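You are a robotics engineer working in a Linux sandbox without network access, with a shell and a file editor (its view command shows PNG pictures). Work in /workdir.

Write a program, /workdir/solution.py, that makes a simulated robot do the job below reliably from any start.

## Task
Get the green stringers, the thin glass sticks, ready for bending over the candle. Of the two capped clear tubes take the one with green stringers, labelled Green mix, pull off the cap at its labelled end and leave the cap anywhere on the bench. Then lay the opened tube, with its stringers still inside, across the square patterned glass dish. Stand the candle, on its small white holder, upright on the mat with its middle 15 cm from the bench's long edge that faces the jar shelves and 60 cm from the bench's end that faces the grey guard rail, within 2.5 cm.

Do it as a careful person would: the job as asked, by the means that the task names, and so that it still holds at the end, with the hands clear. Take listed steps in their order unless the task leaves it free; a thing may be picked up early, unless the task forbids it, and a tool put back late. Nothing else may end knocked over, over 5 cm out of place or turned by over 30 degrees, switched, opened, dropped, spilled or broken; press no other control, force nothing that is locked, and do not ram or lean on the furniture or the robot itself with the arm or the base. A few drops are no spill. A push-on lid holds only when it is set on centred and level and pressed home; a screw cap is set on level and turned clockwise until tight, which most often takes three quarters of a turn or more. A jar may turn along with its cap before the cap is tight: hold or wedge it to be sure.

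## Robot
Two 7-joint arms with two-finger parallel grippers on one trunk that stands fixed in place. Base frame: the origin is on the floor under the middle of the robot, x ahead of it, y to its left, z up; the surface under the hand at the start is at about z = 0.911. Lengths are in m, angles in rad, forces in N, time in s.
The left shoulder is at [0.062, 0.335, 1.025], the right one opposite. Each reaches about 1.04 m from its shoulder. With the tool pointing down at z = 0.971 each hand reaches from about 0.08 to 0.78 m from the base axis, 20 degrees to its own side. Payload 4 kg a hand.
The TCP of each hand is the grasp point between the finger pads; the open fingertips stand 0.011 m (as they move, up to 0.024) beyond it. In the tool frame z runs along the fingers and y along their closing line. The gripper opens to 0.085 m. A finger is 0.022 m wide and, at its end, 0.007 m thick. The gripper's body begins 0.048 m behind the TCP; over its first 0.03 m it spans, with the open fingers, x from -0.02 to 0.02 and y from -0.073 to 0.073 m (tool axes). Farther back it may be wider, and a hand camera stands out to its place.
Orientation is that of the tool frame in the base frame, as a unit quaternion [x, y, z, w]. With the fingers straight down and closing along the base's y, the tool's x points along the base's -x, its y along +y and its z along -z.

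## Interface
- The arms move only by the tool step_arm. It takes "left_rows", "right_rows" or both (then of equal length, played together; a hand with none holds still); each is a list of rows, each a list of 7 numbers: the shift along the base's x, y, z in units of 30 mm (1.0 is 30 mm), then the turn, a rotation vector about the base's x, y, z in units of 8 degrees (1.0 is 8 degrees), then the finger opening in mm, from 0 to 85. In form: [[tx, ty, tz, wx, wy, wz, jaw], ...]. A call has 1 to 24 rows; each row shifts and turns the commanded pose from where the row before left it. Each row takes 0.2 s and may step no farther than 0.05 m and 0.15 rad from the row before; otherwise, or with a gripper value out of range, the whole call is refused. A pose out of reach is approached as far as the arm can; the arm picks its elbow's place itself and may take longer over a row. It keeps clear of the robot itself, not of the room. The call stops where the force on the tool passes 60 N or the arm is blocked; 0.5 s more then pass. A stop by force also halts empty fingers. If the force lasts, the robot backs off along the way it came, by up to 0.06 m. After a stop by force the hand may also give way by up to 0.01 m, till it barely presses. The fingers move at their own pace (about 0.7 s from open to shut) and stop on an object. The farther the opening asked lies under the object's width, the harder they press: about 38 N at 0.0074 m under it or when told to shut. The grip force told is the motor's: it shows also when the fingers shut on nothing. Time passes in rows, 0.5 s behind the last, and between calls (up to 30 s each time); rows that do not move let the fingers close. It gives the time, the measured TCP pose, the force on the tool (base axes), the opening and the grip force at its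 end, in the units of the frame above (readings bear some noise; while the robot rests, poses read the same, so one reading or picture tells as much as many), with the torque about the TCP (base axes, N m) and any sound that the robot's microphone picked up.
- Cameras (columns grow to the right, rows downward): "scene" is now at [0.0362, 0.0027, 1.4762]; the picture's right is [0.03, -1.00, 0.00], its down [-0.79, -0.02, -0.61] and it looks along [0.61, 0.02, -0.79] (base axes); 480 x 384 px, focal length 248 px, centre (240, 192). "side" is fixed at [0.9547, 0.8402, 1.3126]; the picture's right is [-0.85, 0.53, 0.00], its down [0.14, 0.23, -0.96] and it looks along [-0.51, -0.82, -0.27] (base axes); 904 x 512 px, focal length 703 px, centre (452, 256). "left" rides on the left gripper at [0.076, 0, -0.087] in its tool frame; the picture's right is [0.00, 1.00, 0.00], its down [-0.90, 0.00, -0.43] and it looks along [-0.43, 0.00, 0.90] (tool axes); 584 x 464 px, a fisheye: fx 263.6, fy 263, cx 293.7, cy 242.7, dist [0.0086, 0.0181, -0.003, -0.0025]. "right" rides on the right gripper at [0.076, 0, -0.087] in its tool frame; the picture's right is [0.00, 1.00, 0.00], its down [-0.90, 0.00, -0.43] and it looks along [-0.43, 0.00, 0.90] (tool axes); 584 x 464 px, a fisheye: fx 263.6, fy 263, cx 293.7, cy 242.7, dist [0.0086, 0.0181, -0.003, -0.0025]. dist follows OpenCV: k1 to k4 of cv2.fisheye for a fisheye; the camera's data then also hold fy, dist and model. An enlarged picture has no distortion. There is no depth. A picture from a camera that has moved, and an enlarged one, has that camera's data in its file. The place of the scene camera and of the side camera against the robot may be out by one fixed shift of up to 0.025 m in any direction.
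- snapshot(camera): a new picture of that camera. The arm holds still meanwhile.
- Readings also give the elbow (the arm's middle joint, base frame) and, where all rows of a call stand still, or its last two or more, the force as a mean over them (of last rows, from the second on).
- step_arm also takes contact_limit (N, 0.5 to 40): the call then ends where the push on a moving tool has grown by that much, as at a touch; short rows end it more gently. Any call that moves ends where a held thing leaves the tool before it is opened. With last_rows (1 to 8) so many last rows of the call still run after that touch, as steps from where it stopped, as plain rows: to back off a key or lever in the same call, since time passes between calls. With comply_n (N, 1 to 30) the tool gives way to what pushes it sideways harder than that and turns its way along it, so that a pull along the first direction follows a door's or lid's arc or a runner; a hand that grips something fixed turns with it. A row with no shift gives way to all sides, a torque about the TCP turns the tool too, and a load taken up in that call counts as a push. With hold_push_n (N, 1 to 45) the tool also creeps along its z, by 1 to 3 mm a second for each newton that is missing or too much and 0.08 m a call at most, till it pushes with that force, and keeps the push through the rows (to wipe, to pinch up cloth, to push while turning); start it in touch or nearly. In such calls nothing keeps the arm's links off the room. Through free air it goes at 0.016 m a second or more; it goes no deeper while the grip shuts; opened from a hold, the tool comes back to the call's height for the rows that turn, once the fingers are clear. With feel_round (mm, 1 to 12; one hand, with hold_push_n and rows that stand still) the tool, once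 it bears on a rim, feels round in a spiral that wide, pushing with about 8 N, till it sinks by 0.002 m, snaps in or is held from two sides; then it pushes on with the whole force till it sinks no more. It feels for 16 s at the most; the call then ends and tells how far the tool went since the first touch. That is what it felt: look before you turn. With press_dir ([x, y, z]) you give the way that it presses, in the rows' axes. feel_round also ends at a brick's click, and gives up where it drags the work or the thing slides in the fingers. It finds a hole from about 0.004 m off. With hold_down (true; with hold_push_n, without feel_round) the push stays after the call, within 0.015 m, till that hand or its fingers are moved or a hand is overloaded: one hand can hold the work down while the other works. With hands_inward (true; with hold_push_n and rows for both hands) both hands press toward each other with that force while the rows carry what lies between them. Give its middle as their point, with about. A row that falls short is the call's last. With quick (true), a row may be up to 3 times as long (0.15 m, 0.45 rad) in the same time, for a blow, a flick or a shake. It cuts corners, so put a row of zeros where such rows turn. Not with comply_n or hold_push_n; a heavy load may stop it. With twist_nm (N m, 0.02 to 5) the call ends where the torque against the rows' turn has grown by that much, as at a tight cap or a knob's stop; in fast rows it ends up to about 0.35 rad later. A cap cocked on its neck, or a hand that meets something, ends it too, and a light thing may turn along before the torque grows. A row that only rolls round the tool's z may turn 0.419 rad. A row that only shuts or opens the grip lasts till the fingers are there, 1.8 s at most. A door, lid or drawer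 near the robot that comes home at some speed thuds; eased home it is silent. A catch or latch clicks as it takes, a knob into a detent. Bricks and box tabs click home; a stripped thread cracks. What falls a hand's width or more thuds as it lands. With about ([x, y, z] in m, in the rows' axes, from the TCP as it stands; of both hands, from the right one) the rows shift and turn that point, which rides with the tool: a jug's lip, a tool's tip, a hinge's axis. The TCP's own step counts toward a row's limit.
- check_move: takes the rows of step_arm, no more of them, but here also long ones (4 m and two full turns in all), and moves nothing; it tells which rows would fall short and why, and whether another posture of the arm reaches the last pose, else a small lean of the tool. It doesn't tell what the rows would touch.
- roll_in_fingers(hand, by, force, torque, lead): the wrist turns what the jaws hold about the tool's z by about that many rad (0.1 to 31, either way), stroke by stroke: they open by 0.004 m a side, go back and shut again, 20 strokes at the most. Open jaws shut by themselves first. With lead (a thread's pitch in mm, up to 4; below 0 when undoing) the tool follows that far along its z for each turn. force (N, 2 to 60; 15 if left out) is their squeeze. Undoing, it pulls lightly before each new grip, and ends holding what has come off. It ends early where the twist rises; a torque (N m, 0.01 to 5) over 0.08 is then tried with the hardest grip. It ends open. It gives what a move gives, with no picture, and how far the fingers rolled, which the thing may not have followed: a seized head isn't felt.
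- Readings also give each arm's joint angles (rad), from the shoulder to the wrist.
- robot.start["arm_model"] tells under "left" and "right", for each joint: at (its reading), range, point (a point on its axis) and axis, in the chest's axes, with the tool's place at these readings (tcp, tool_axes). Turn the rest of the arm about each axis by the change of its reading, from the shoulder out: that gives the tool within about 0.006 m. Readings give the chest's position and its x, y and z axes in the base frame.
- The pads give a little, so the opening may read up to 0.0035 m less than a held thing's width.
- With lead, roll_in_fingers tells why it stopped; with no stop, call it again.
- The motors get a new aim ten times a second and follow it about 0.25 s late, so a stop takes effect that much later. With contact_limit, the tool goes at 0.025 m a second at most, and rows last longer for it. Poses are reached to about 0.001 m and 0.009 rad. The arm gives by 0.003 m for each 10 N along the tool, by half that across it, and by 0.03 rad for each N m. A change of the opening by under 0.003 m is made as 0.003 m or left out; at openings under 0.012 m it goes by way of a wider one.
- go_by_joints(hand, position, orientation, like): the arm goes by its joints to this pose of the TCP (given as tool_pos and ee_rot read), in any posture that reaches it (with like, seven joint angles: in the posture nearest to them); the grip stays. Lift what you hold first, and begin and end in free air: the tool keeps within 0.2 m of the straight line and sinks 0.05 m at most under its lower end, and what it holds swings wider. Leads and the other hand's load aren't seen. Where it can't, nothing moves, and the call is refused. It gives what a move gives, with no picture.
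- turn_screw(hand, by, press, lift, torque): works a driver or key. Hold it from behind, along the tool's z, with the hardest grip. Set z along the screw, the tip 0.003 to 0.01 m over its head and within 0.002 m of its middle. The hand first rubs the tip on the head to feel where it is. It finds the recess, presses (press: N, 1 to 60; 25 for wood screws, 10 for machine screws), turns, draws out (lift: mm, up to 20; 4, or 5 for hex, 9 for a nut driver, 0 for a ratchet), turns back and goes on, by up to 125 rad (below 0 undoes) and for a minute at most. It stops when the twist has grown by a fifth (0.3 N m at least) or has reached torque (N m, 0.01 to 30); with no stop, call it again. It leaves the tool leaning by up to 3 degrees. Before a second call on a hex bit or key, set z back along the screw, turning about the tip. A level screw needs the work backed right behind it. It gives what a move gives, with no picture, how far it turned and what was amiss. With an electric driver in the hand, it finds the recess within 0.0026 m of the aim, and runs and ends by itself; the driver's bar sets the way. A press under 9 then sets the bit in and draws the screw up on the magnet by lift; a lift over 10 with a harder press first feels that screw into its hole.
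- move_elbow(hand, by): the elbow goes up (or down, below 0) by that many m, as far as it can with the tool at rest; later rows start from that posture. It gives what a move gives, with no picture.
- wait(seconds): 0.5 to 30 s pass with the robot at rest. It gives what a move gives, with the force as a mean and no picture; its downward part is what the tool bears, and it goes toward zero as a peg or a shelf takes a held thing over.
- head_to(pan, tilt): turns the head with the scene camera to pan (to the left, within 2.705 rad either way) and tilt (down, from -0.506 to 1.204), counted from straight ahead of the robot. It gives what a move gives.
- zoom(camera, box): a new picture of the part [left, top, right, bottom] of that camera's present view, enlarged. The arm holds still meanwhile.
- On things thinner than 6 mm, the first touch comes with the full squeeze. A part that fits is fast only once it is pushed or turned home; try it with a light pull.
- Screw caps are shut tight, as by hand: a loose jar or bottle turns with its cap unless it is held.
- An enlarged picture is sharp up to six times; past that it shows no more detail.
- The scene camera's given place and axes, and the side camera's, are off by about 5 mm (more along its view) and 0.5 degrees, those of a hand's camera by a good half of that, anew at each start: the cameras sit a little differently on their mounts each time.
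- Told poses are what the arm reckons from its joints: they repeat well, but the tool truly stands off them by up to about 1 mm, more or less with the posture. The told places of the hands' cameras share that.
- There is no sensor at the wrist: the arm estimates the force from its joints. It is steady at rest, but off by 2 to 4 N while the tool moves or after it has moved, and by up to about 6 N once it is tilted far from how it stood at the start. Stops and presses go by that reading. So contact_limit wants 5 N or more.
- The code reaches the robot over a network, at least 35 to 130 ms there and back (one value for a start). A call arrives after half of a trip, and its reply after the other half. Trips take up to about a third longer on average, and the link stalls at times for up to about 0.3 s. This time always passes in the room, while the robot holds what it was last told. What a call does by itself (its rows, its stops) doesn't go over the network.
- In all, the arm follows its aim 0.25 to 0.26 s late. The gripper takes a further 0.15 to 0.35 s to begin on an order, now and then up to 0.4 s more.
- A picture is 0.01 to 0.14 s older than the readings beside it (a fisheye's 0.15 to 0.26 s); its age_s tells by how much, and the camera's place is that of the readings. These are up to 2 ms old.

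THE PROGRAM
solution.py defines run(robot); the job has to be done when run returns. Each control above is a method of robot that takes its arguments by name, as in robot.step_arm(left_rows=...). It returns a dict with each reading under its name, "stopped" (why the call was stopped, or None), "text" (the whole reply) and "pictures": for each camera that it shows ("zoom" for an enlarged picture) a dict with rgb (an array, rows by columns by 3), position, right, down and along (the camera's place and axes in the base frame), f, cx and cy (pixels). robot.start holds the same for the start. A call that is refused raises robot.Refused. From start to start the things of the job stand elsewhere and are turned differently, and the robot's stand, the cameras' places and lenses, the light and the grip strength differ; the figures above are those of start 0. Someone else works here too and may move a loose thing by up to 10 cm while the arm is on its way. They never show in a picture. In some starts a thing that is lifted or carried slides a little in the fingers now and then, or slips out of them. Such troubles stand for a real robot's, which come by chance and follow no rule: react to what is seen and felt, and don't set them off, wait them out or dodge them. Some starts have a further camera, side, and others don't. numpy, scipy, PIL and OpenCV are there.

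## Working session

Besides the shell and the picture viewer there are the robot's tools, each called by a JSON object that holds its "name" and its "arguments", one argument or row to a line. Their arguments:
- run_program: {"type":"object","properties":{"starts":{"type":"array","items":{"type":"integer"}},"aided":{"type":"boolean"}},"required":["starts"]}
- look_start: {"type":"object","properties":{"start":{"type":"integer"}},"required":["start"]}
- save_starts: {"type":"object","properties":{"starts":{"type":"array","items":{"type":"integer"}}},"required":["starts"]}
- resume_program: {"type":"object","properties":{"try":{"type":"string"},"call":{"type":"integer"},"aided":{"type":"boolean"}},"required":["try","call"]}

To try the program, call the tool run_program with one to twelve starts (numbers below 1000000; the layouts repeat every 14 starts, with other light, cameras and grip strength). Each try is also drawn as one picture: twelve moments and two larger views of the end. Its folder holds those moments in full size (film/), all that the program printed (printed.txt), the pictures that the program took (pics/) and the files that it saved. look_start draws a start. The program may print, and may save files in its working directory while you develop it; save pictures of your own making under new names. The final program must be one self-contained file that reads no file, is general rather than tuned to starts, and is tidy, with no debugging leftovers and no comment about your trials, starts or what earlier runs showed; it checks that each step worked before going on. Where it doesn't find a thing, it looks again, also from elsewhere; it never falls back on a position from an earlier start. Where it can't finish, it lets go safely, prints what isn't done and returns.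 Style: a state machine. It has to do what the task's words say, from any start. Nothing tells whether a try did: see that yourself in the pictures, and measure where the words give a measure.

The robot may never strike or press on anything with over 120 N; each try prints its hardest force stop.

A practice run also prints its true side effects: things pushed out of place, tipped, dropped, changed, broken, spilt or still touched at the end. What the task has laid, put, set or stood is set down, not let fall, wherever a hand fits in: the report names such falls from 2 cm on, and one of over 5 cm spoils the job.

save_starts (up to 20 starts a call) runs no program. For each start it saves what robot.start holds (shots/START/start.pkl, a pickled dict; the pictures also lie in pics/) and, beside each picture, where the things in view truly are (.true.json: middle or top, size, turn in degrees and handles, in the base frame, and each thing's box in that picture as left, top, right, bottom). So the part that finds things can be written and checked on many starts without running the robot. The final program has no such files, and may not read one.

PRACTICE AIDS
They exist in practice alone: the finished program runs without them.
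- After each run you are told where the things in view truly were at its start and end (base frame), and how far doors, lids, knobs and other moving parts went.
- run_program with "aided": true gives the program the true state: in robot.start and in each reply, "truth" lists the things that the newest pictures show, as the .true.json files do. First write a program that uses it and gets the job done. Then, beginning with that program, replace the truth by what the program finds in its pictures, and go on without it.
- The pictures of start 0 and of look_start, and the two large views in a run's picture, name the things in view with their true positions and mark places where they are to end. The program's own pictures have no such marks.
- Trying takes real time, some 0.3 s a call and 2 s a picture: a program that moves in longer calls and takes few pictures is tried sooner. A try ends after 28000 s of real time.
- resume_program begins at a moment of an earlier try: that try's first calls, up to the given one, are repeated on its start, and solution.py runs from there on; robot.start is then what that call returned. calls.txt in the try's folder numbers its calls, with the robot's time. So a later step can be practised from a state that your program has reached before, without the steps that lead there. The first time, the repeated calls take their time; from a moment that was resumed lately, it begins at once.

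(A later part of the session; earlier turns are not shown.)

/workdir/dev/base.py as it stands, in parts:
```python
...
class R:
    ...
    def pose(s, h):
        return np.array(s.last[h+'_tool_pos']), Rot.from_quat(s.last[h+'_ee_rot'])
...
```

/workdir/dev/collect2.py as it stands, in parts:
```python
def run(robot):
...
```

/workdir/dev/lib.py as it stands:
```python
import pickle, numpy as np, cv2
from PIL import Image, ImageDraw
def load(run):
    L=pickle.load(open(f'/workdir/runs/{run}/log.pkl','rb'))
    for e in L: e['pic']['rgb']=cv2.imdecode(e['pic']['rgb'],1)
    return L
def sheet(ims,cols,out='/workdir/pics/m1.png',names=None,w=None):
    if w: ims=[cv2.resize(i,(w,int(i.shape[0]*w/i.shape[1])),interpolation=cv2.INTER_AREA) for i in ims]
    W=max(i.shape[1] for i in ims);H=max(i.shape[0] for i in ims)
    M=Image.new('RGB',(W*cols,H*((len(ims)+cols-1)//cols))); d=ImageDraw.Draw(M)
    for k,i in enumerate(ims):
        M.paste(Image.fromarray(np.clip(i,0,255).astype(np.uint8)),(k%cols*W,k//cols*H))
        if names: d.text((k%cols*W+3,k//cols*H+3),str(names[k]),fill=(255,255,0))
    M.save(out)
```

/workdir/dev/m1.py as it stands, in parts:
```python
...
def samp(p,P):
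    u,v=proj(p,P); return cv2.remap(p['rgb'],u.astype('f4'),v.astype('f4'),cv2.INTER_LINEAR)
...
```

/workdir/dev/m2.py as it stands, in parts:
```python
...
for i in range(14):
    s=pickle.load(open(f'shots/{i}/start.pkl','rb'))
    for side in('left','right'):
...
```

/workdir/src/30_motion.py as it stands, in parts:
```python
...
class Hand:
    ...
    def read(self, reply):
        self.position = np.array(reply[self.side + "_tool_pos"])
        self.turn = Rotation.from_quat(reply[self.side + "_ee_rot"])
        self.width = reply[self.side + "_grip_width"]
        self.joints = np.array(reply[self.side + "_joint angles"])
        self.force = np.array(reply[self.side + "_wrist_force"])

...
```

View /workdir/pics/m1.png

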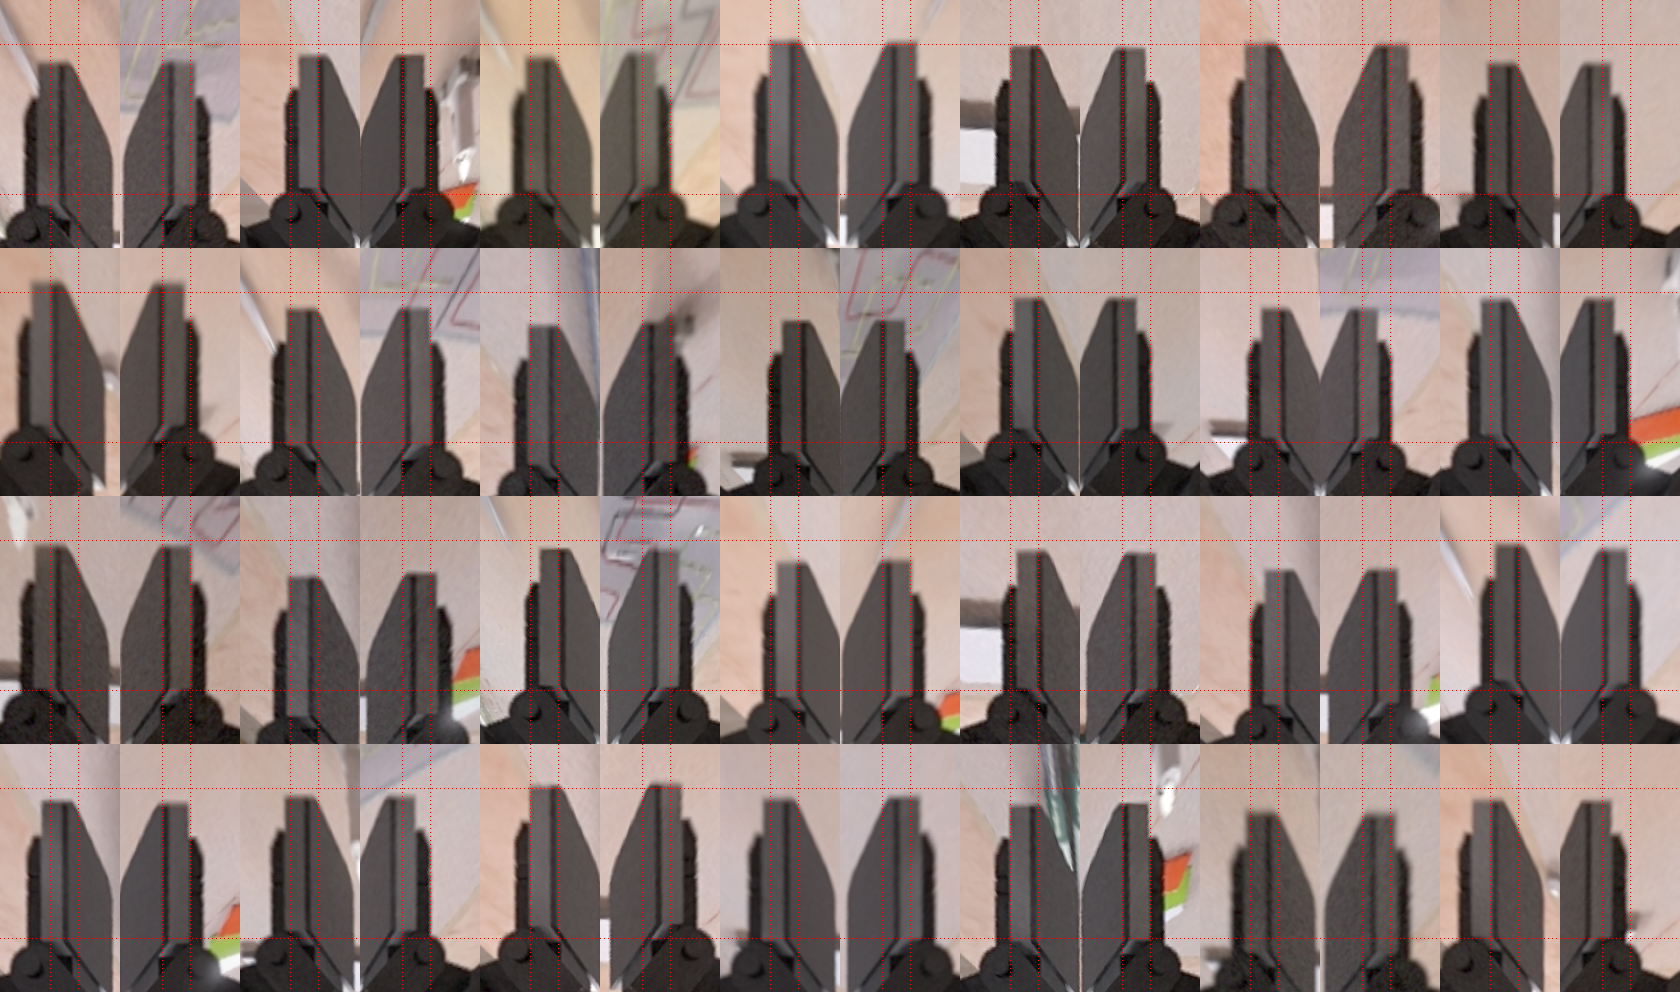

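```bash
cd /workdir && python3 - <<'E'
import sys; sys.path.insert(0,'dev')
from m1 import *
np.set_printoptions(precision=2,suppress=True)
for run in('010_start3','010_start7'):
    L=load(run); s=pickle.load(open(f'shots/{run[-1]}/start.pkl','rb'))
    for side in('left','right'):
        p=s['pictures'][side]; R=Rotation.from_quat(s[side+'_ee_rot']); o=np.array(s[side+'_tool_pos'])
        print(side,'start',1000*R.inv().apply(p['position']-o),1000*R.inv().apply(p['along']))
        for e in L:
            if e['side']==side and e['tag']!='fingers' and e['tag'] in('survey','tube_low','tube_held','cap_at','cap_off','candle_held','laid'):
                p=e['pic'];R=Rotation.from_quat(e['quat']); print('  ',e['tag'],1000*R.inv().apply(p['position']-e['pos']),1000*R.inv().apply(p['along']))
E
```

```text
left start [ 76.72  -0.93 -87.95] [-431.3     2.01  902.27]
   survey [ 76.28   0.9  -87.75] [-429.25    0.1   903.24]
   survey [ 75.41  -0.2  -88.87] [-423.71    3.4   905.84]
   tube_low [ 76.58   0.59 -87.36] [-431.12   -0.9   902.33]
   tube_held [ 76.58   0.95 -87.61] [-429.23   -0.35  903.23]
   tube_held [ 76.77   1.09 -87.64] [-429.37   -0.72  903.18]
   tube_held [ 77.8    0.01 -87.57] [-431.24   -0.32  902.24]
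   tube_held [ 78.05  -0.09 -87.69] [-431.05   -0.72  902.31]
   tube_held [ 77.87   0.41 -87.76] [-431.05   -0.52  902.31]
   laid [ 76.79   0.95 -87.92] [-428.97    1.4   903.24]
right start [ 77.73  -0.73 -87.16] [-430.5    -0.    902.56]
   survey [ 74.7    0.59 -86.41] [-431.36    0.78  902.23]
   survey [ 74.67   0.48 -87.11] [-427.66   -0.26  903.87]
   cap_at [ 76.2   -1.54 -87.12] [-429.64    0.6   903.05]
   cap_off [ 75.98  -1.73 -87.11] [-429.51    0.6   903.08]
   candle_held [ 76.05  -1.18 -87.42] [-430.58   -0.58  902.53]
   candle_held [ 76.04  -1.1  -87.19] [-430.54   -0.79  902.61]
left start [ 77.    0.  -87.9] [-429.4    0.7  903.1]
   survey [ 75.29  -0.29 -87.56] [-430.93    1.28  902.38]
   survey [ 74.87  -0.04 -88.29] [-427.7     1.57  903.87]
   tube_low [ 75.67  -0.47 -87.62] [-431.98    2.2   901.83]
   tube_held [ 76.04   0.23 -87.84] [-430.55    1.46  902.55]
   tube_held [ 76.     0.01 -88.04] [-429.54    1.2   903.01]
   tube_held [ 76.85   0.37 -87.74] [-429.4     0.94  903.08]
   tube_held [ 76.78   0.57 -87.56] [-429.59    0.44  903.01]
   tube_held [ 76.72   0.57 -87.68] [-429.5     0.44  903.05]
   laid [ 75.78  -0.03 -87.88] [-430.73    2.25  902.52]
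right start [ 76.9    1.03 -86.9 ] [-429.8    -0.77  902.9 ]
   survey [ 75.34  -1.   -86.59] [-431.06    0.8   902.38]
   survey [ 75.37  -0.89 -87.84] [-427.83   -0.1   903.8 ]
   cap_at [ 76.66  -0.42 -85.74] [-430.98   -1.5   902.35]
   cap_off [ 76.98  -0.51 -85.58] [-430.9   -1.6  902.3]
   candle_held [ 76.5   -0.53 -85.74] [-430.3    -1.87  902.64]
   candle_held [ 76.72  -0.82 -85.98] [-430.81   -1.34  902.49]
```

```bash
cd /workdir && python3 - <<'E'
import sys; sys.path.insert(0,'dev')
from m1 import *
ims=[]
for run in ['009_start2']+[f'010_start{i}' for i in (1,3,4,5,6,7)]:
    L=load(run)
    c=[t for e in L[:8] for t in e['truth'] if t['name']=='kiln post'][0]['centre']
    c=np.array([c[0],c[1]+0.002,0])
    out=[]
    for e in [L[i] for i in (0,1,4,5,13,18,22,23,24) if i<len(L)]:
        p=e['pic']; d=c-p['position']; d[2]=0; d/=np.linalg.norm(d); n=np.array([d[1],-d[0],0])
        t,z=np.meshgrid(np.arange(-0.035,0.035,0.0005),np.arange(1.05,0.89,-0.0008))
        im=samp(p,c+t[...,None]*n+z[...,None]*np.array([0,0,1]))
        out.append(tuple(int(v) for v in im[40:46,66:74].reshape(-1,3).max(0)))
        for zz in np.arange(0.9,1.05,0.01): im[int(round((1.05-zz)/0.0008)),:4 if round(zz*100)%5 else 12]=(0,255,0)
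        ims.append(im)
    print(run,out,[int((e['pic']['rgb'].min(2)>225).sum()) for e in (L[0],L[1],L[4],L[5])])
sheet(ims,9)
E
```

```text
009_start2 [(255, 254, 245), (5, 4, 4), (255, 253, 244), (255, 244, 235), (255, 255, 247), (0, 0, 0), (255, 255, 254), (255, 249, 239), (255, 252, 245)] [248, 57, 325, 29]
010_start1 [(253, 244, 208), (0, 1, 1), (255, 255, 222), (255, 255, 255), (255, 255, 255), (0, 0, 0), (254, 244, 208), (255, 255, 255)] [747, 2726, 41, 5158]
010_start3 [(255, 255, 251), (242, 231, 223), (230, 219, 212), (209, 199, 190), (228, 218, 205), (0, 0, 0), (255, 247, 239), (248, 238, 231), (243, 234, 228)] [622, 73, 18, 0]
010_start4 [(255, 255, 254), (3, 4, 2), (250, 248, 247), (237, 241, 245), (181, 181, 173), (0, 0, 0), (223, 225, 232), (228, 233, 238), (226, 231, 238)] [2478, 52, 46, 26]
010_start5 [(249, 249, 240), (217, 221, 219), (242, 241, 233), (233, 236, 233), (240, 242, 233), (0, 0, 0), (221, 228, 226), (226, 232, 231), (213, 219, 219)] [140, 0, 60, 21]
010_start6 [(238, 219, 207), (255, 255, 255), (234, 210, 198), (226, 215, 209), (147, 134, 124), (0, 0, 0), (250, 249, 247), (255, 255, 255), (249, 250, 247)] [763, 4222, 125, 5973]
010_start7 [(219, 213, 209), (0, 0, 0), (130, 121, 121), (227, 225, 223), (52, 40, 35), (0, 0, 0), (215, 218, 221), (222, 223, 226), (228, 233, 238)] [0, 368, 0, 16]
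```

View /workdir/pics/m1.png

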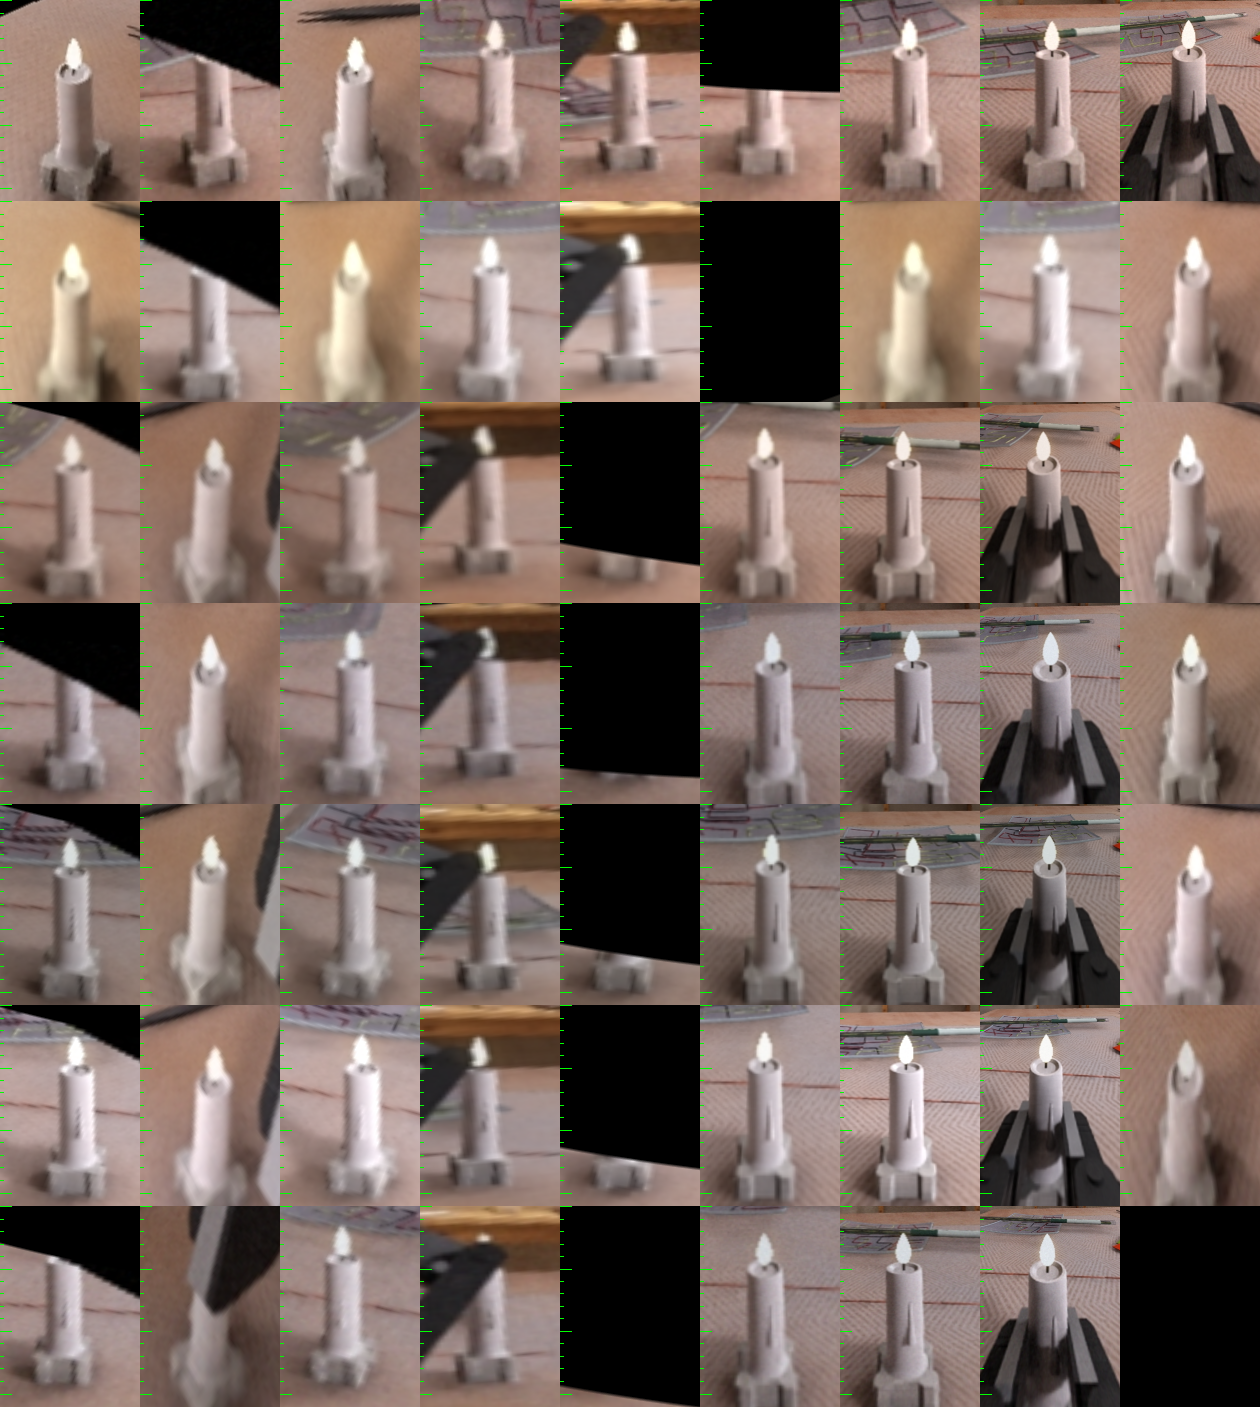

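```bash
cd /workdir && cat > src/10_head.py <<'E'
"""Opens the tube of green stringers, lays it across the glass dish and stands the candle at its place.

The robot stands between the bench and the jar shelves, so the bench's long edge that faces the
shelves is the near one, and the end that faces the guard rail is the right one. All places come
from the hand cameras. Lengths are in m and angles in rad, in the base frame unless noted.
"""
import cv2
import numpy as np
from numpy import radians
from scipy import ndimage
from scipy.optimize import least_squares
from scipy.sparse import coo_matrix
from scipy.sparse.csgraph import dijkstra
from scipy.spatial.transform import Rotation

X, Y, UP = np.eye(3)

# The robot.
SHOULDER = np.array([0.06, 0.33, 1.025])
UPPER_ARM, FOREARM, WRIST = 0.421, 0.314, 0.31
FAST, SLOW, CREEP = 0.038, 0.018, 0.004          # travel per row
TOUCH = 6                                        # N

# The bench and the things on it.
BENCH = 0.911
TUBE_RADIUS, TUBE_END = 0.009, 0.224
BAND_AT, CAP_AT = 0.086, 0.219                   # label's green band and cap, from the tube's middle
DISH_HALF, DISH_RIM, DISH_CORNER = 0.09, 0.0135, 0.025
FLAME_AT = 0.107


def wrap(angle):
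    return (angle + np.pi) % (2 * np.pi) - np.pi


def flat(heading):
    return np.stack([np.cos(heading), np.sin(heading), np.zeros_like(heading)], axis=-1)


def unit(vectors):
    return vectors / np.linalg.norm(vectors, axis=-1, keepdims=True)


def grid(*axes):
    return np.stack(np.meshgrid(*axes, indexing="ij"), axis=-1)
E
cat > src/20_vision.py <<'E'


# ---------------------------------------------------------------- pictures

LIGHT = np.array([1, 1, 1]) / 3                  # features: weights on log red, green and blue
GREEN = np.array([-1, 1, 0])
BLUE = np.array([-1, 0, 1])
LEAFY = np.array([0, 1, -1])


class View:
    """A fisheye picture with its camera's pose. Colours are logarithms, so contrasts hold in any light."""

    def __init__(self, picture, position, axes):
        self.position, self.axes, self.dist = position, axes, picture["dist"]
        self.focal = np.array([picture["f"], picture["fy"]])
        self.centre = np.array([picture["cx"], picture["cy"]])
        self.colours = np.log(picture["rgb"].astype(np.float32) + 16)
        rows, columns = np.indices(self.colours.shape[:2])
        self.colours[np.hypot(columns - self.centre[0], rows - self.centre[1]) > 0.485 * rows.shape[1]] = np.nan
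        self.colours[[0, -1]] = self.colours[:, [0, -1]] = np.nan

    def project(self, points):
        local = (points - self.position) @ self.axes.T
        radius = np.hypot(local[..., 0], local[..., 1]) + 1e-9
        angle = np.arctan2(radius, local[..., 2])
        bent = np.where(angle < 1.4, angle * np.polyval([*self.dist[::-1], 1], angle ** 2), 9)
        return self.centre + self.focal * local[..., :2] * (bent / radius)[..., None]

    def hide(self, polygon):
        mask = np.zeros(self.colours.shape[:2], np.uint8)
        cv2.fillPoly(mask, [self.project(polygon).astype(np.int32)], 1)
        self.colours[mask > 0] = np.nan

    def sample(self, points):
        """The colours at which these points appear; NaN where they are not in view."""
        pixels = self.project(points).reshape(-1, 1, 2).astype(np.float32)
        parts = [cv2.remap(self.colours, pixels[first:first + 30000], None, cv2.INTER_LINEAR,
                           borderMode=cv2.BORDER_REPLICATE) for first in range(0, len(pixels), 30000)]
        return np.concatenate(parts).reshape(points.shape)


def seen_mean(values, axis, least=1):
    """The mean of the values that are not NaN, or NaN where there are fewer than `least` of them."""
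    count = np.isfinite(values).sum(axis)
    return np.where(count >= least, np.nansum(values, axis) / np.maximum(count, 1), np.nan)


def axis_of(place):
    """A place is (x, y, z, heading, pitch) of a thing's own x axis."""
    return flat(place[..., 3]) * np.cos(place[..., 4:5]) + UP * np.sin(place[..., 4:5])


def edge(start, end, outward, feature, pieces=1):
    """A straight edge in pieces; going outward, the feature is expected to drop by 1."""
    marks = np.linspace(start, end, pieces + 1)
    return [[(a + b) / 2, (b - a) / 2, outward, feature] for a, b in zip(marks, marks[1:])]


def mirrored(pieces):
    return pieces + [[*(np.array(piece[:3]) * [1, -1, 1]), piece[3]] for piece in pieces]


class Outline:
    """The edges of a thing in its own axes. A round thing always turns its z axis to the camera."""

    def __init__(self, pieces, is_round=False):
        pieces = np.array(pieces, dtype=float)
        self.geometry, self.features, self.is_round = pieces[:, :3], pieces[:, 3], is_round

    def placed(self, places, view):
        """The middles, half lengths and outward directions of the pieces."""
        axis = axis_of(places)
        across = unit(np.cross(view.position - places[..., :3] if self.is_round else UP, axis))
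        frame = np.stack([axis, across, np.cross(axis, across)], axis=-2)
        middle, half, outward = (self.geometry[:, k] @ frame for k in range(3))
        return middle + places[..., None, :3], half, outward

    def score(self, places, views, margin, least=1):
        """The share of the expected contrast that shows across the outline; -1 where too few views see it."""
        shares = []
        for view in views:
            middle, _, outward = self.placed(places, view)
            drop = view.sample(middle - margin * outward) - view.sample(middle + margin * outward)
            shares.append(seen_mean(np.clip((drop * self.features).sum(-1), -1, 1), -1, 0.4 * len(self.features)))
        return np.nan_to_num(seen_mean(np.array(shares), 0, least), nan=-1)

    def edges_near(self, place, view, reach):
        """For each piece the strongest edge within reach: its pixel, its normal there and a weight."""
        middle, half, outward = self.placed(place, view)
        offsets = np.linspace(-reach, reach, 33)
        points = middle[:, None] + offsets[:, None] * outward[:, None]
        strips = view.sample(points + np.linspace(-0.8, 0.8, 7)[:, None, None, None] * half[:, None])
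        profiles = (strips.mean(0) * self.features[:, None]).sum(-1)
        slopes = np.nan_to_num(-ndimage.gaussian_filter1d(profiles, 1.5, order=1, mode="nearest"))
        slopes *= 1 - 0.5 * (offsets / reach) ** 2
        pieces, best = np.arange(len(middle)), slopes[:, 1:-1].argmax(1) + 1
        before, peak, after = (slopes[pieces, best + k] for k in (-1, 0, 1))
        shift = np.clip((after - before) / (2 * (2 * peak - before - after) + 1e-9), -1, 1)
        found = middle + (offsets[best] + shift * (offsets[1] - offsets[0]))[:, None] * outward
        normals = unit(view.project(found + half) - view.project(found - half) + 1e-9)[:, ::-1] * [1, -1]
        weights = np.clip(peak * 12, 0, 1) * np.isfinite(profiles).all(1)
        return view.project(found), normals, weights

    def fit(self, guess, spread, views, reaches):
        """Moves the outline from a guess onto the edges in the views; `spread` is how far off the guess may be."""
        change = np.zeros(5)

        def misses(change, edges):
            place = guess + change * spread
            return np.concatenate([change] + [
                weights * ((view.project(self.placed(place, view)[0]) - pixels) * normals).sum(1)
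                for view, (pixels, normals, weights) in zip(views, edges)])

        for reach in reaches:
            edges = [self.edges_near(guess + change * spread, view, reach) for view in views]
            change = least_squares(misses, change, args=(edges,), loss="cauchy", f_scale=max(1, 300 * reach)).x
        return guess + change * spread


FINGERS = Outline(mirrored(
    edge([0.011, 0.0435, 0.0083], [0.011, 0.0495, 0.0083], UP, -LIGHT, 2)
    + edge([0.011, 0.0505, 0.0073], [0.011, 0.0505, 0.0013], Y, -LIGHT, 2)
    + edge([0.009, 0.043, 0.0083], [-0.007, 0.043, 0.0083], unit(UP - Y), -LIGHT, 3)
    + edge([-0.011, 0.043, 0.003], [-0.011, 0.043, -0.02], -Y, -LIGHT, 3)))
TUBE = Outline(mirrored(
    edge([0.067, TUBE_RADIUS, 0], [0.105, TUBE_RADIUS, 0], Y, GREEN / 0.35, 4)
    + edge([0.109, TUBE_RADIUS, 0], [0.188, TUBE_RADIUS, 0], Y, (LIGHT + GREEN) / 0.4, 6)
    + edge([-0.14, 0.0055, 0], [0.06, 0.0055, 0], Y, GREEN / 0.25, 6)
    + edge([0.1065, 0.001, 0.009], [0.1065, 0.006, 0.007], -X, LIGHT / 0.5)
    + edge([0.19, 0.001, 0.009], [0.19, 0.006, 0.007], X, LIGHT / 0.5)), is_round=True)
CANDLE = Outline(mirrored(
    edge([0.034, 0.0085, 0], [0.084, 0.0085, 0], Y, (LIGHT + BLUE) / 0.3, 3)
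    + edge([0.1, 0.0042, 0], [0.108, 0.0042, 0], Y, LIGHT / 0.3, 2)
    + edge([0.108, 0.0042, 0], [0.12, 0.001, 0], unit(Y + 0.3 * X), LIGHT / 0.3, 2))
    + edge([0.121, -0.001, 0], [0.121, 0.001, 0], X, LIGHT / 0.3), is_round=True)
BENCH_CORNER = Outline(edge([0, 0.02, 0], [0, 1.02, 0], -X, -GREEN / 0.15, 20)
                       + edge([0.02, 0, 0], [0.52, 0, 0], -Y, -GREEN / 0.15, 20))


def dish_edges():
    """The rim of the dish sags between its corners."""
    along = np.linspace(-0.9, 0.9, 7)
    rim = np.column_stack([np.full(7, DISH_HALF), DISH_HALF * along,
                           DISH_RIM + (DISH_CORNER - DISH_RIM) * along ** 2])
    turns = Rotation.from_rotvec(np.outer(np.arange(4) * np.pi / 2, UP))
    return [edge(turn.apply(a), turn.apply(b), turn.apply(X), BLUE / 0.15)[0]
            for turn in turns for a, b in zip(rim, rim[1:])]


DISH = Outline(dish_edges())
E
cat > dev/v.py <<'E'
import sys,time,glob; sys.path.insert(0,'/workdir/dev')
from lib import *
exec(open('/workdir/src/10_head.py').read()); exec(open('/workdir/src/20_vision.py').read())
np.set_printoptions(precision=2,suppress=True,linewidth=170)
def toolview(s,side,p=None):
    q=s['pictures'][side]; R=Rotation.from_quat(s[side+'_ee_rot'])
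    return View(p or q,R.inv().apply(q['position']-np.array(s[side+'_tool_pos'])),R.inv().apply([q['right'],q['down'],q['along']]))
def rgb(view): return np.nan_to_num(np.exp(view.colours)-16).clip(0,255).astype('u1')
def draw(view,outline,place,im=None,k=1,col=(255,0,255)):
    if im is None: im=cv2.resize(rgb(view),None,fx=k,fy=k,interpolation=cv2.INTER_CUBIC)
    m,h,_=outline.placed(place,view)
    for a,b in zip(view.project(m-0.8*h),view.project(m+0.8*h)):
        if abs(a).max()<2000 and abs(b).max()<2000: cv2.line(im,tuple((((a+.5)*k-.5)*16).astype(int)),tuple((((b+.5)*k-.5)*16).astype(int)),col,1,cv2.LINE_AA,4)
    return im
E
cat > dev/t1.py <<'E'
exec(open('/workdir/dev/v.py').read())
ims=[];S=[];RES=[]
for i in range(14):
    s=pickle.load(open(f'shots/{i}/start.pkl','rb'))
    for side in('left','right'):
        v=toolview(s,side); t=time.time()
        p=FINGERS.fit(np.zeros(5),np.array([.005,.005,.005,0,0]),[v],(0.008,0.004,0.002))
        px,n,w=FINGERS.edges_near(p,v,0.002); m,h,o=FINGERS.placed(p,v)
        sg=np.sign(((v.project(m+o*1e-3)-v.project(m))*n).sum(1))
        RES.append(((px-v.project(m))*n).sum(1)*sg)
        print(i,side,p[:3]*1000,np.round(FINGERS.score(p,[v],0.0015),2),round(time.time()-t,2)); S.append(p[:3]*1000)
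        if i<4: ims.append(draw(v,FINGERS,p,k=3)[780:1100,450:1320])
print(np.mean(S,0),np.std(S,0)); print(np.mean(RES,0),np.std(RES,0))
sheet(ims,2)
E
python3 dev/t1.py
```

```text
0 left [ 1.37 -0.94 -2.93] 0.93 0.03
0 right [-3.79  0.21  6.22] 0.98 0.02
1 left [-2.73 -2.73  4.46] 0.83 0.03
1 right [-0.08  0.76  3.77] 0.93 0.03
2 left [-2.06 -0.65  5.76] 0.96 0.02
2 right [ 2.32  1.53 -0.13] 0.92 0.03
3 left [-4.41 -2.89  4.29] 0.96 0.03
3 right [ 0.71 -3.04  4.31] 0.92 0.02
4 left [-0.81 -0.62  0.27] 0.97 0.02
4 right [-0.14  0.13 -3.91] 0.89 0.03
5 left [-4.37  0.76  2.27] 0.97 0.02
5 right [-4.35 -1.41  8.19] 0.96 0.02
6 left [-5.49 -0.3   7.08] 0.98 0.02
6 right [-2.54 -3.31  5.14] 1.0 0.02
7 left [ 1.27 -1.79 -0.03] 0.94 0.02
7 right [ 0.02  0.35 -5.38] 0.94 0.02
8 left [-1.44  2.24  3.49] 0.87 0.02
8 right [-2.26  0.84  1.18] 0.92 0.02
9 left [-1.51  1.45  2.44] 0.95 0.02
9 right [-2.67  2.66 -0.53] 0.93 0.02
10 left [-2.49  0.36  5.27] 0.97 0.02
10 right [-0.24 -1.29  0.19] 0.94 0.02
11 left [-3.1  -2.73  5.47] 0.96 0.02
11 right [0.56 1.16 3.32] 0.93 0.03
12 left [ 1.28  0.2  -1.3 ] 0.95 0.02
12 right [-1.55 -0.4   1.58] 0.92 0.02
13 left [ 0.08  0.15 -3.6 ] 0.93 0.02
13 right [-1.61 -4.66  2.33] 0.92 0.02
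[-1.43 -0.5   2.12] [2.   1.76 3.44]
[-0.73 -0.5   0.01 -0.05  0.43  0.42  0.3  -1.55 -1.74 -1.78 -0.75 -0.54 -0.05 -0.1   0.46  0.43  0.35 -1.55 -1.59 -1.66] [0.39 0.33 0.19 0.17 0.16 0.14 0.13 0.36 0.31 0.34 0.4  0.45 0.19 0.21 0.2  0.15 0.19 0.32 0.31 0.4 ]
```

View /workdir/pics/m1.png

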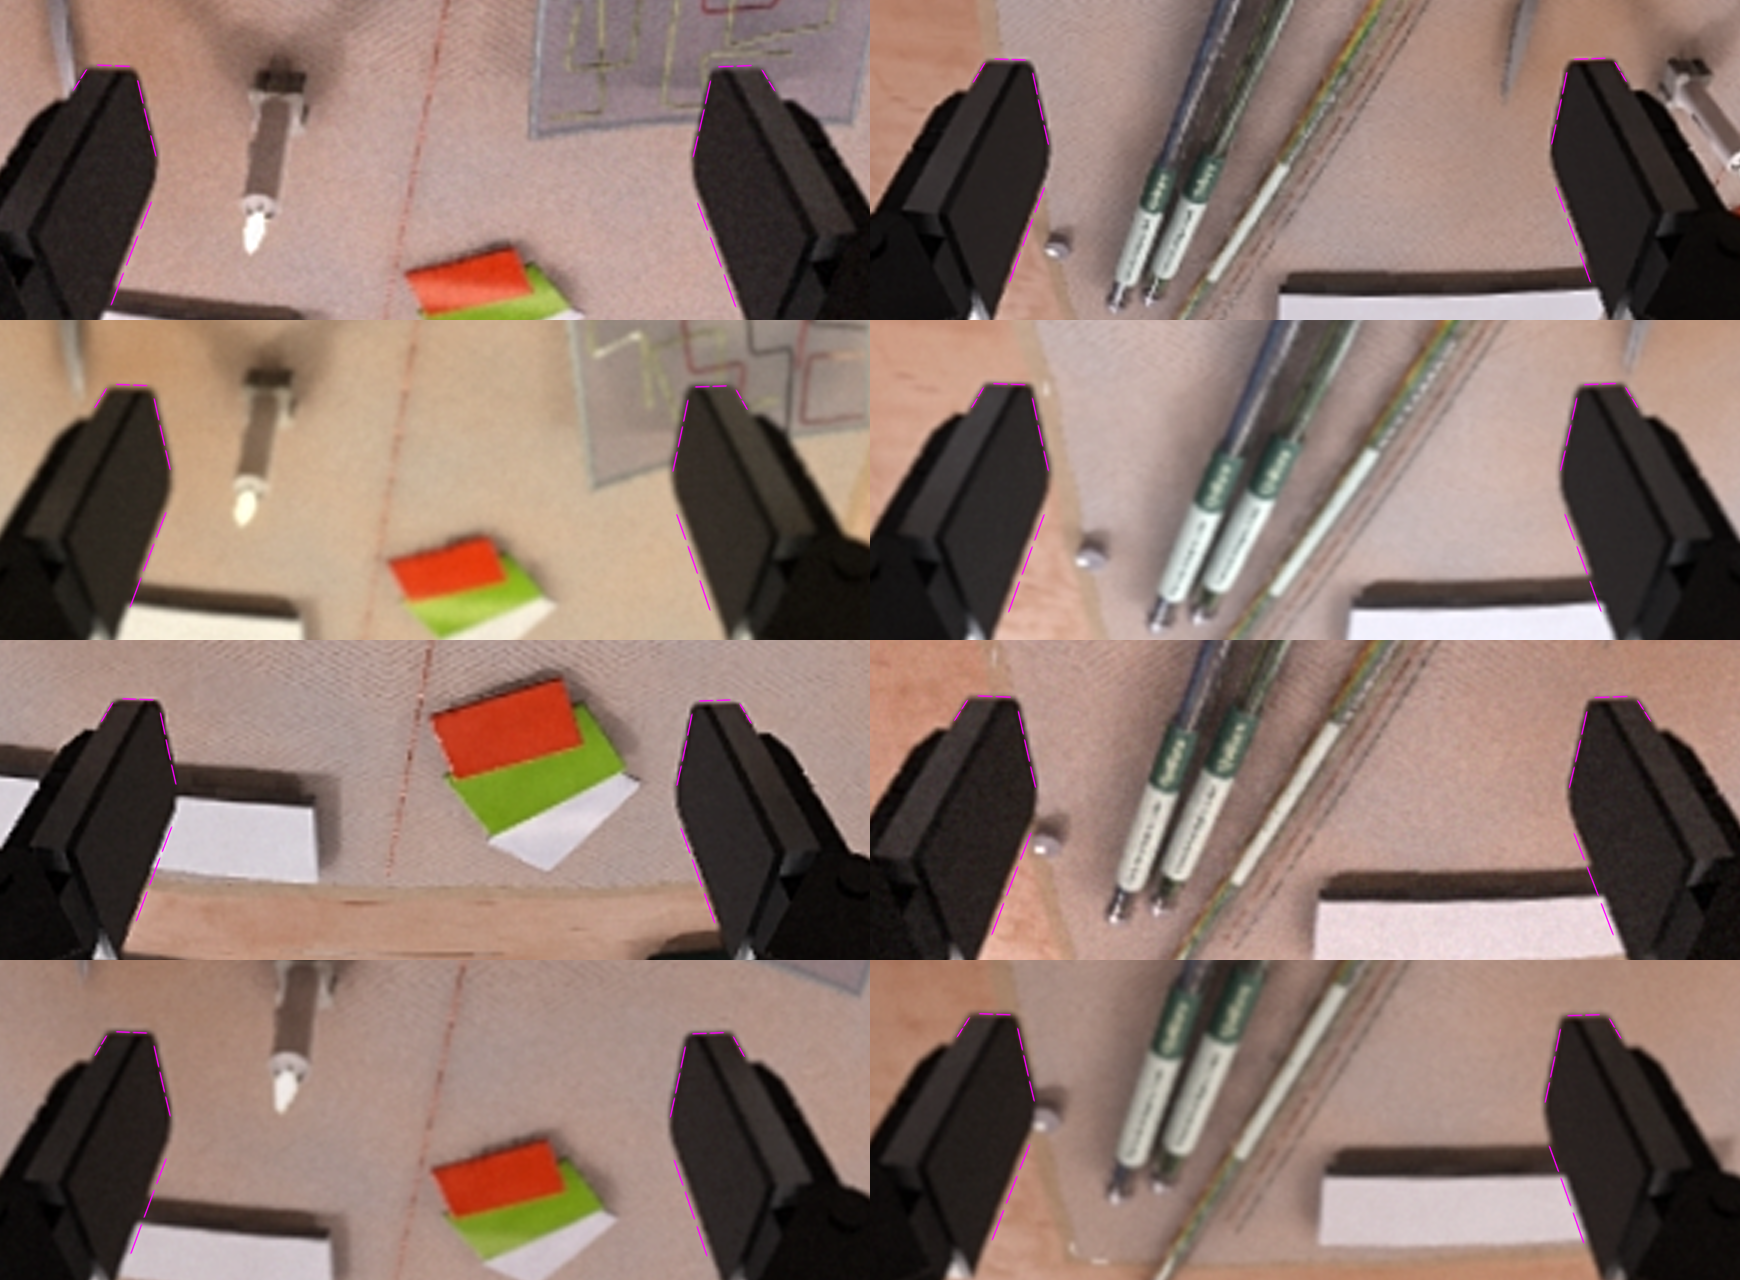

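```bash
cd /workdir && cat > dev/t2.py <<'E'
exec(open('/workdir/dev/v.py').read())
V=[toolview(pickle.load(open(f'shots/{i}/start.pkl','rb')),side) for i in range(14) for side in('left','right')]
def model(q):
    zt,yo,yi,yf,yr=q
    return Outline(mirrored(edge([0.011,yi+0.0005,zt],[0.011,yo-0.001,zt],UP,-LIGHT,3)
    + edge([0.011,yo,zt-0.001],[0.011,yo,zt-0.007],Y,-LIGHT,2)
    + edge([0.009,yi,zt],[-0.007,yi,zt],unit(UP-Y),-LIGHT,3)
    + edge([-0.011,yf,0.003],[-0.011,yf,-0.02],-Y,-LIGHT,3)
    + edge([0.007,yr,-0.005],[0.007,yr,-0.022],Y,-LIGHT,4)))
q=np.array([0.0083,0.0505,0.043,0.044,0.056]); G=[0]*3+[1]*2+[2]*3+[3]*3+[4]*4; G=np.array(G+G)
for it in range(6):
    F=model(q); P=[F.fit(np.zeros(5),np.array([.005,.005,.005,0,0]),[v],(0.008,0.004,0.002)) for v in V]
    m=np.mean(P,0); R=[]
    for v,p in zip(V,P):
        p0=p-m; px,n,w=F.edges_near(p0,v,0.003); mm,h,o=F.placed(p0,v)
        R.append(((px-v.project(mm))*n).sum(1)/((v.project(mm+o*1e-3)-v.project(mm))*n).sum(1)*1e-3)
    r=np.median(R,0); g=np.array([r[G==k].mean() for k in range(5)])
    print(q*1000,m[:3]*1000,np.std(P,0)[:3]*1000,g*1000)
    q=q+g*[1,1,-1,-1,1]
print(r*1000, np.std(R,0)*1000)
E
python3 dev/t2.py
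```

```text
[ 8.3 50.5 43.  44.  56. ] [-1.33 -0.48  1.85] [2.03 1.77 3.47] [-0.46 -1.01  1.11  0.79  0.19]
[ 7.84 49.49 41.89 43.21 56.19] [-0.14 -0.46  0.24] [2.   1.75 3.43] [-0.12 -0.09  0.25  0.03 -0.04]
[ 7.72 49.4  41.65 43.18 56.15] [-0.03 -0.46  0.03] [1.99 1.75 3.42] [-0.01 -0.    0.06  0.   -0.  ]
[ 7.71 49.39 41.59 43.18 56.15] [-0.01 -0.46 -0.02] [1.99 1.75 3.42] [-0.    0.    0.01  0.   -0.  ]
[ 7.71 49.39 41.58 43.18 56.15] [-0.01 -0.46 -0.03] [1.99 1.75 3.42] [-0.01 -0.    0.   -0.    0.  ]
[ 7.7  49.39 41.58 43.18 56.15] [-0.01 -0.46 -0.02] [1.99 1.75 3.42] [ 0. -0.  0.  0.  0.]
[-0.03  0.1   0.04 -0.46 -0.46  0.49  0.51  0.41  0.46  0.43  0.45 -0.49 -0.46 -0.38 -0.35 -0.15 -0.03  0.09  0.48  0.44 -0.41 -0.43 -0.55 -0.47 -0.44 -0.42  0.36  0.39
  0.47  0.47] [0.32 0.32 0.46 0.08 0.06 0.14 0.13 0.12 0.16 0.13 0.14 0.1  0.1  0.1  0.11 0.27 0.28 0.32 0.07 0.05 0.12 0.1  0.37 0.16 0.13 0.15 0.11 0.09 0.08 0.09]
```

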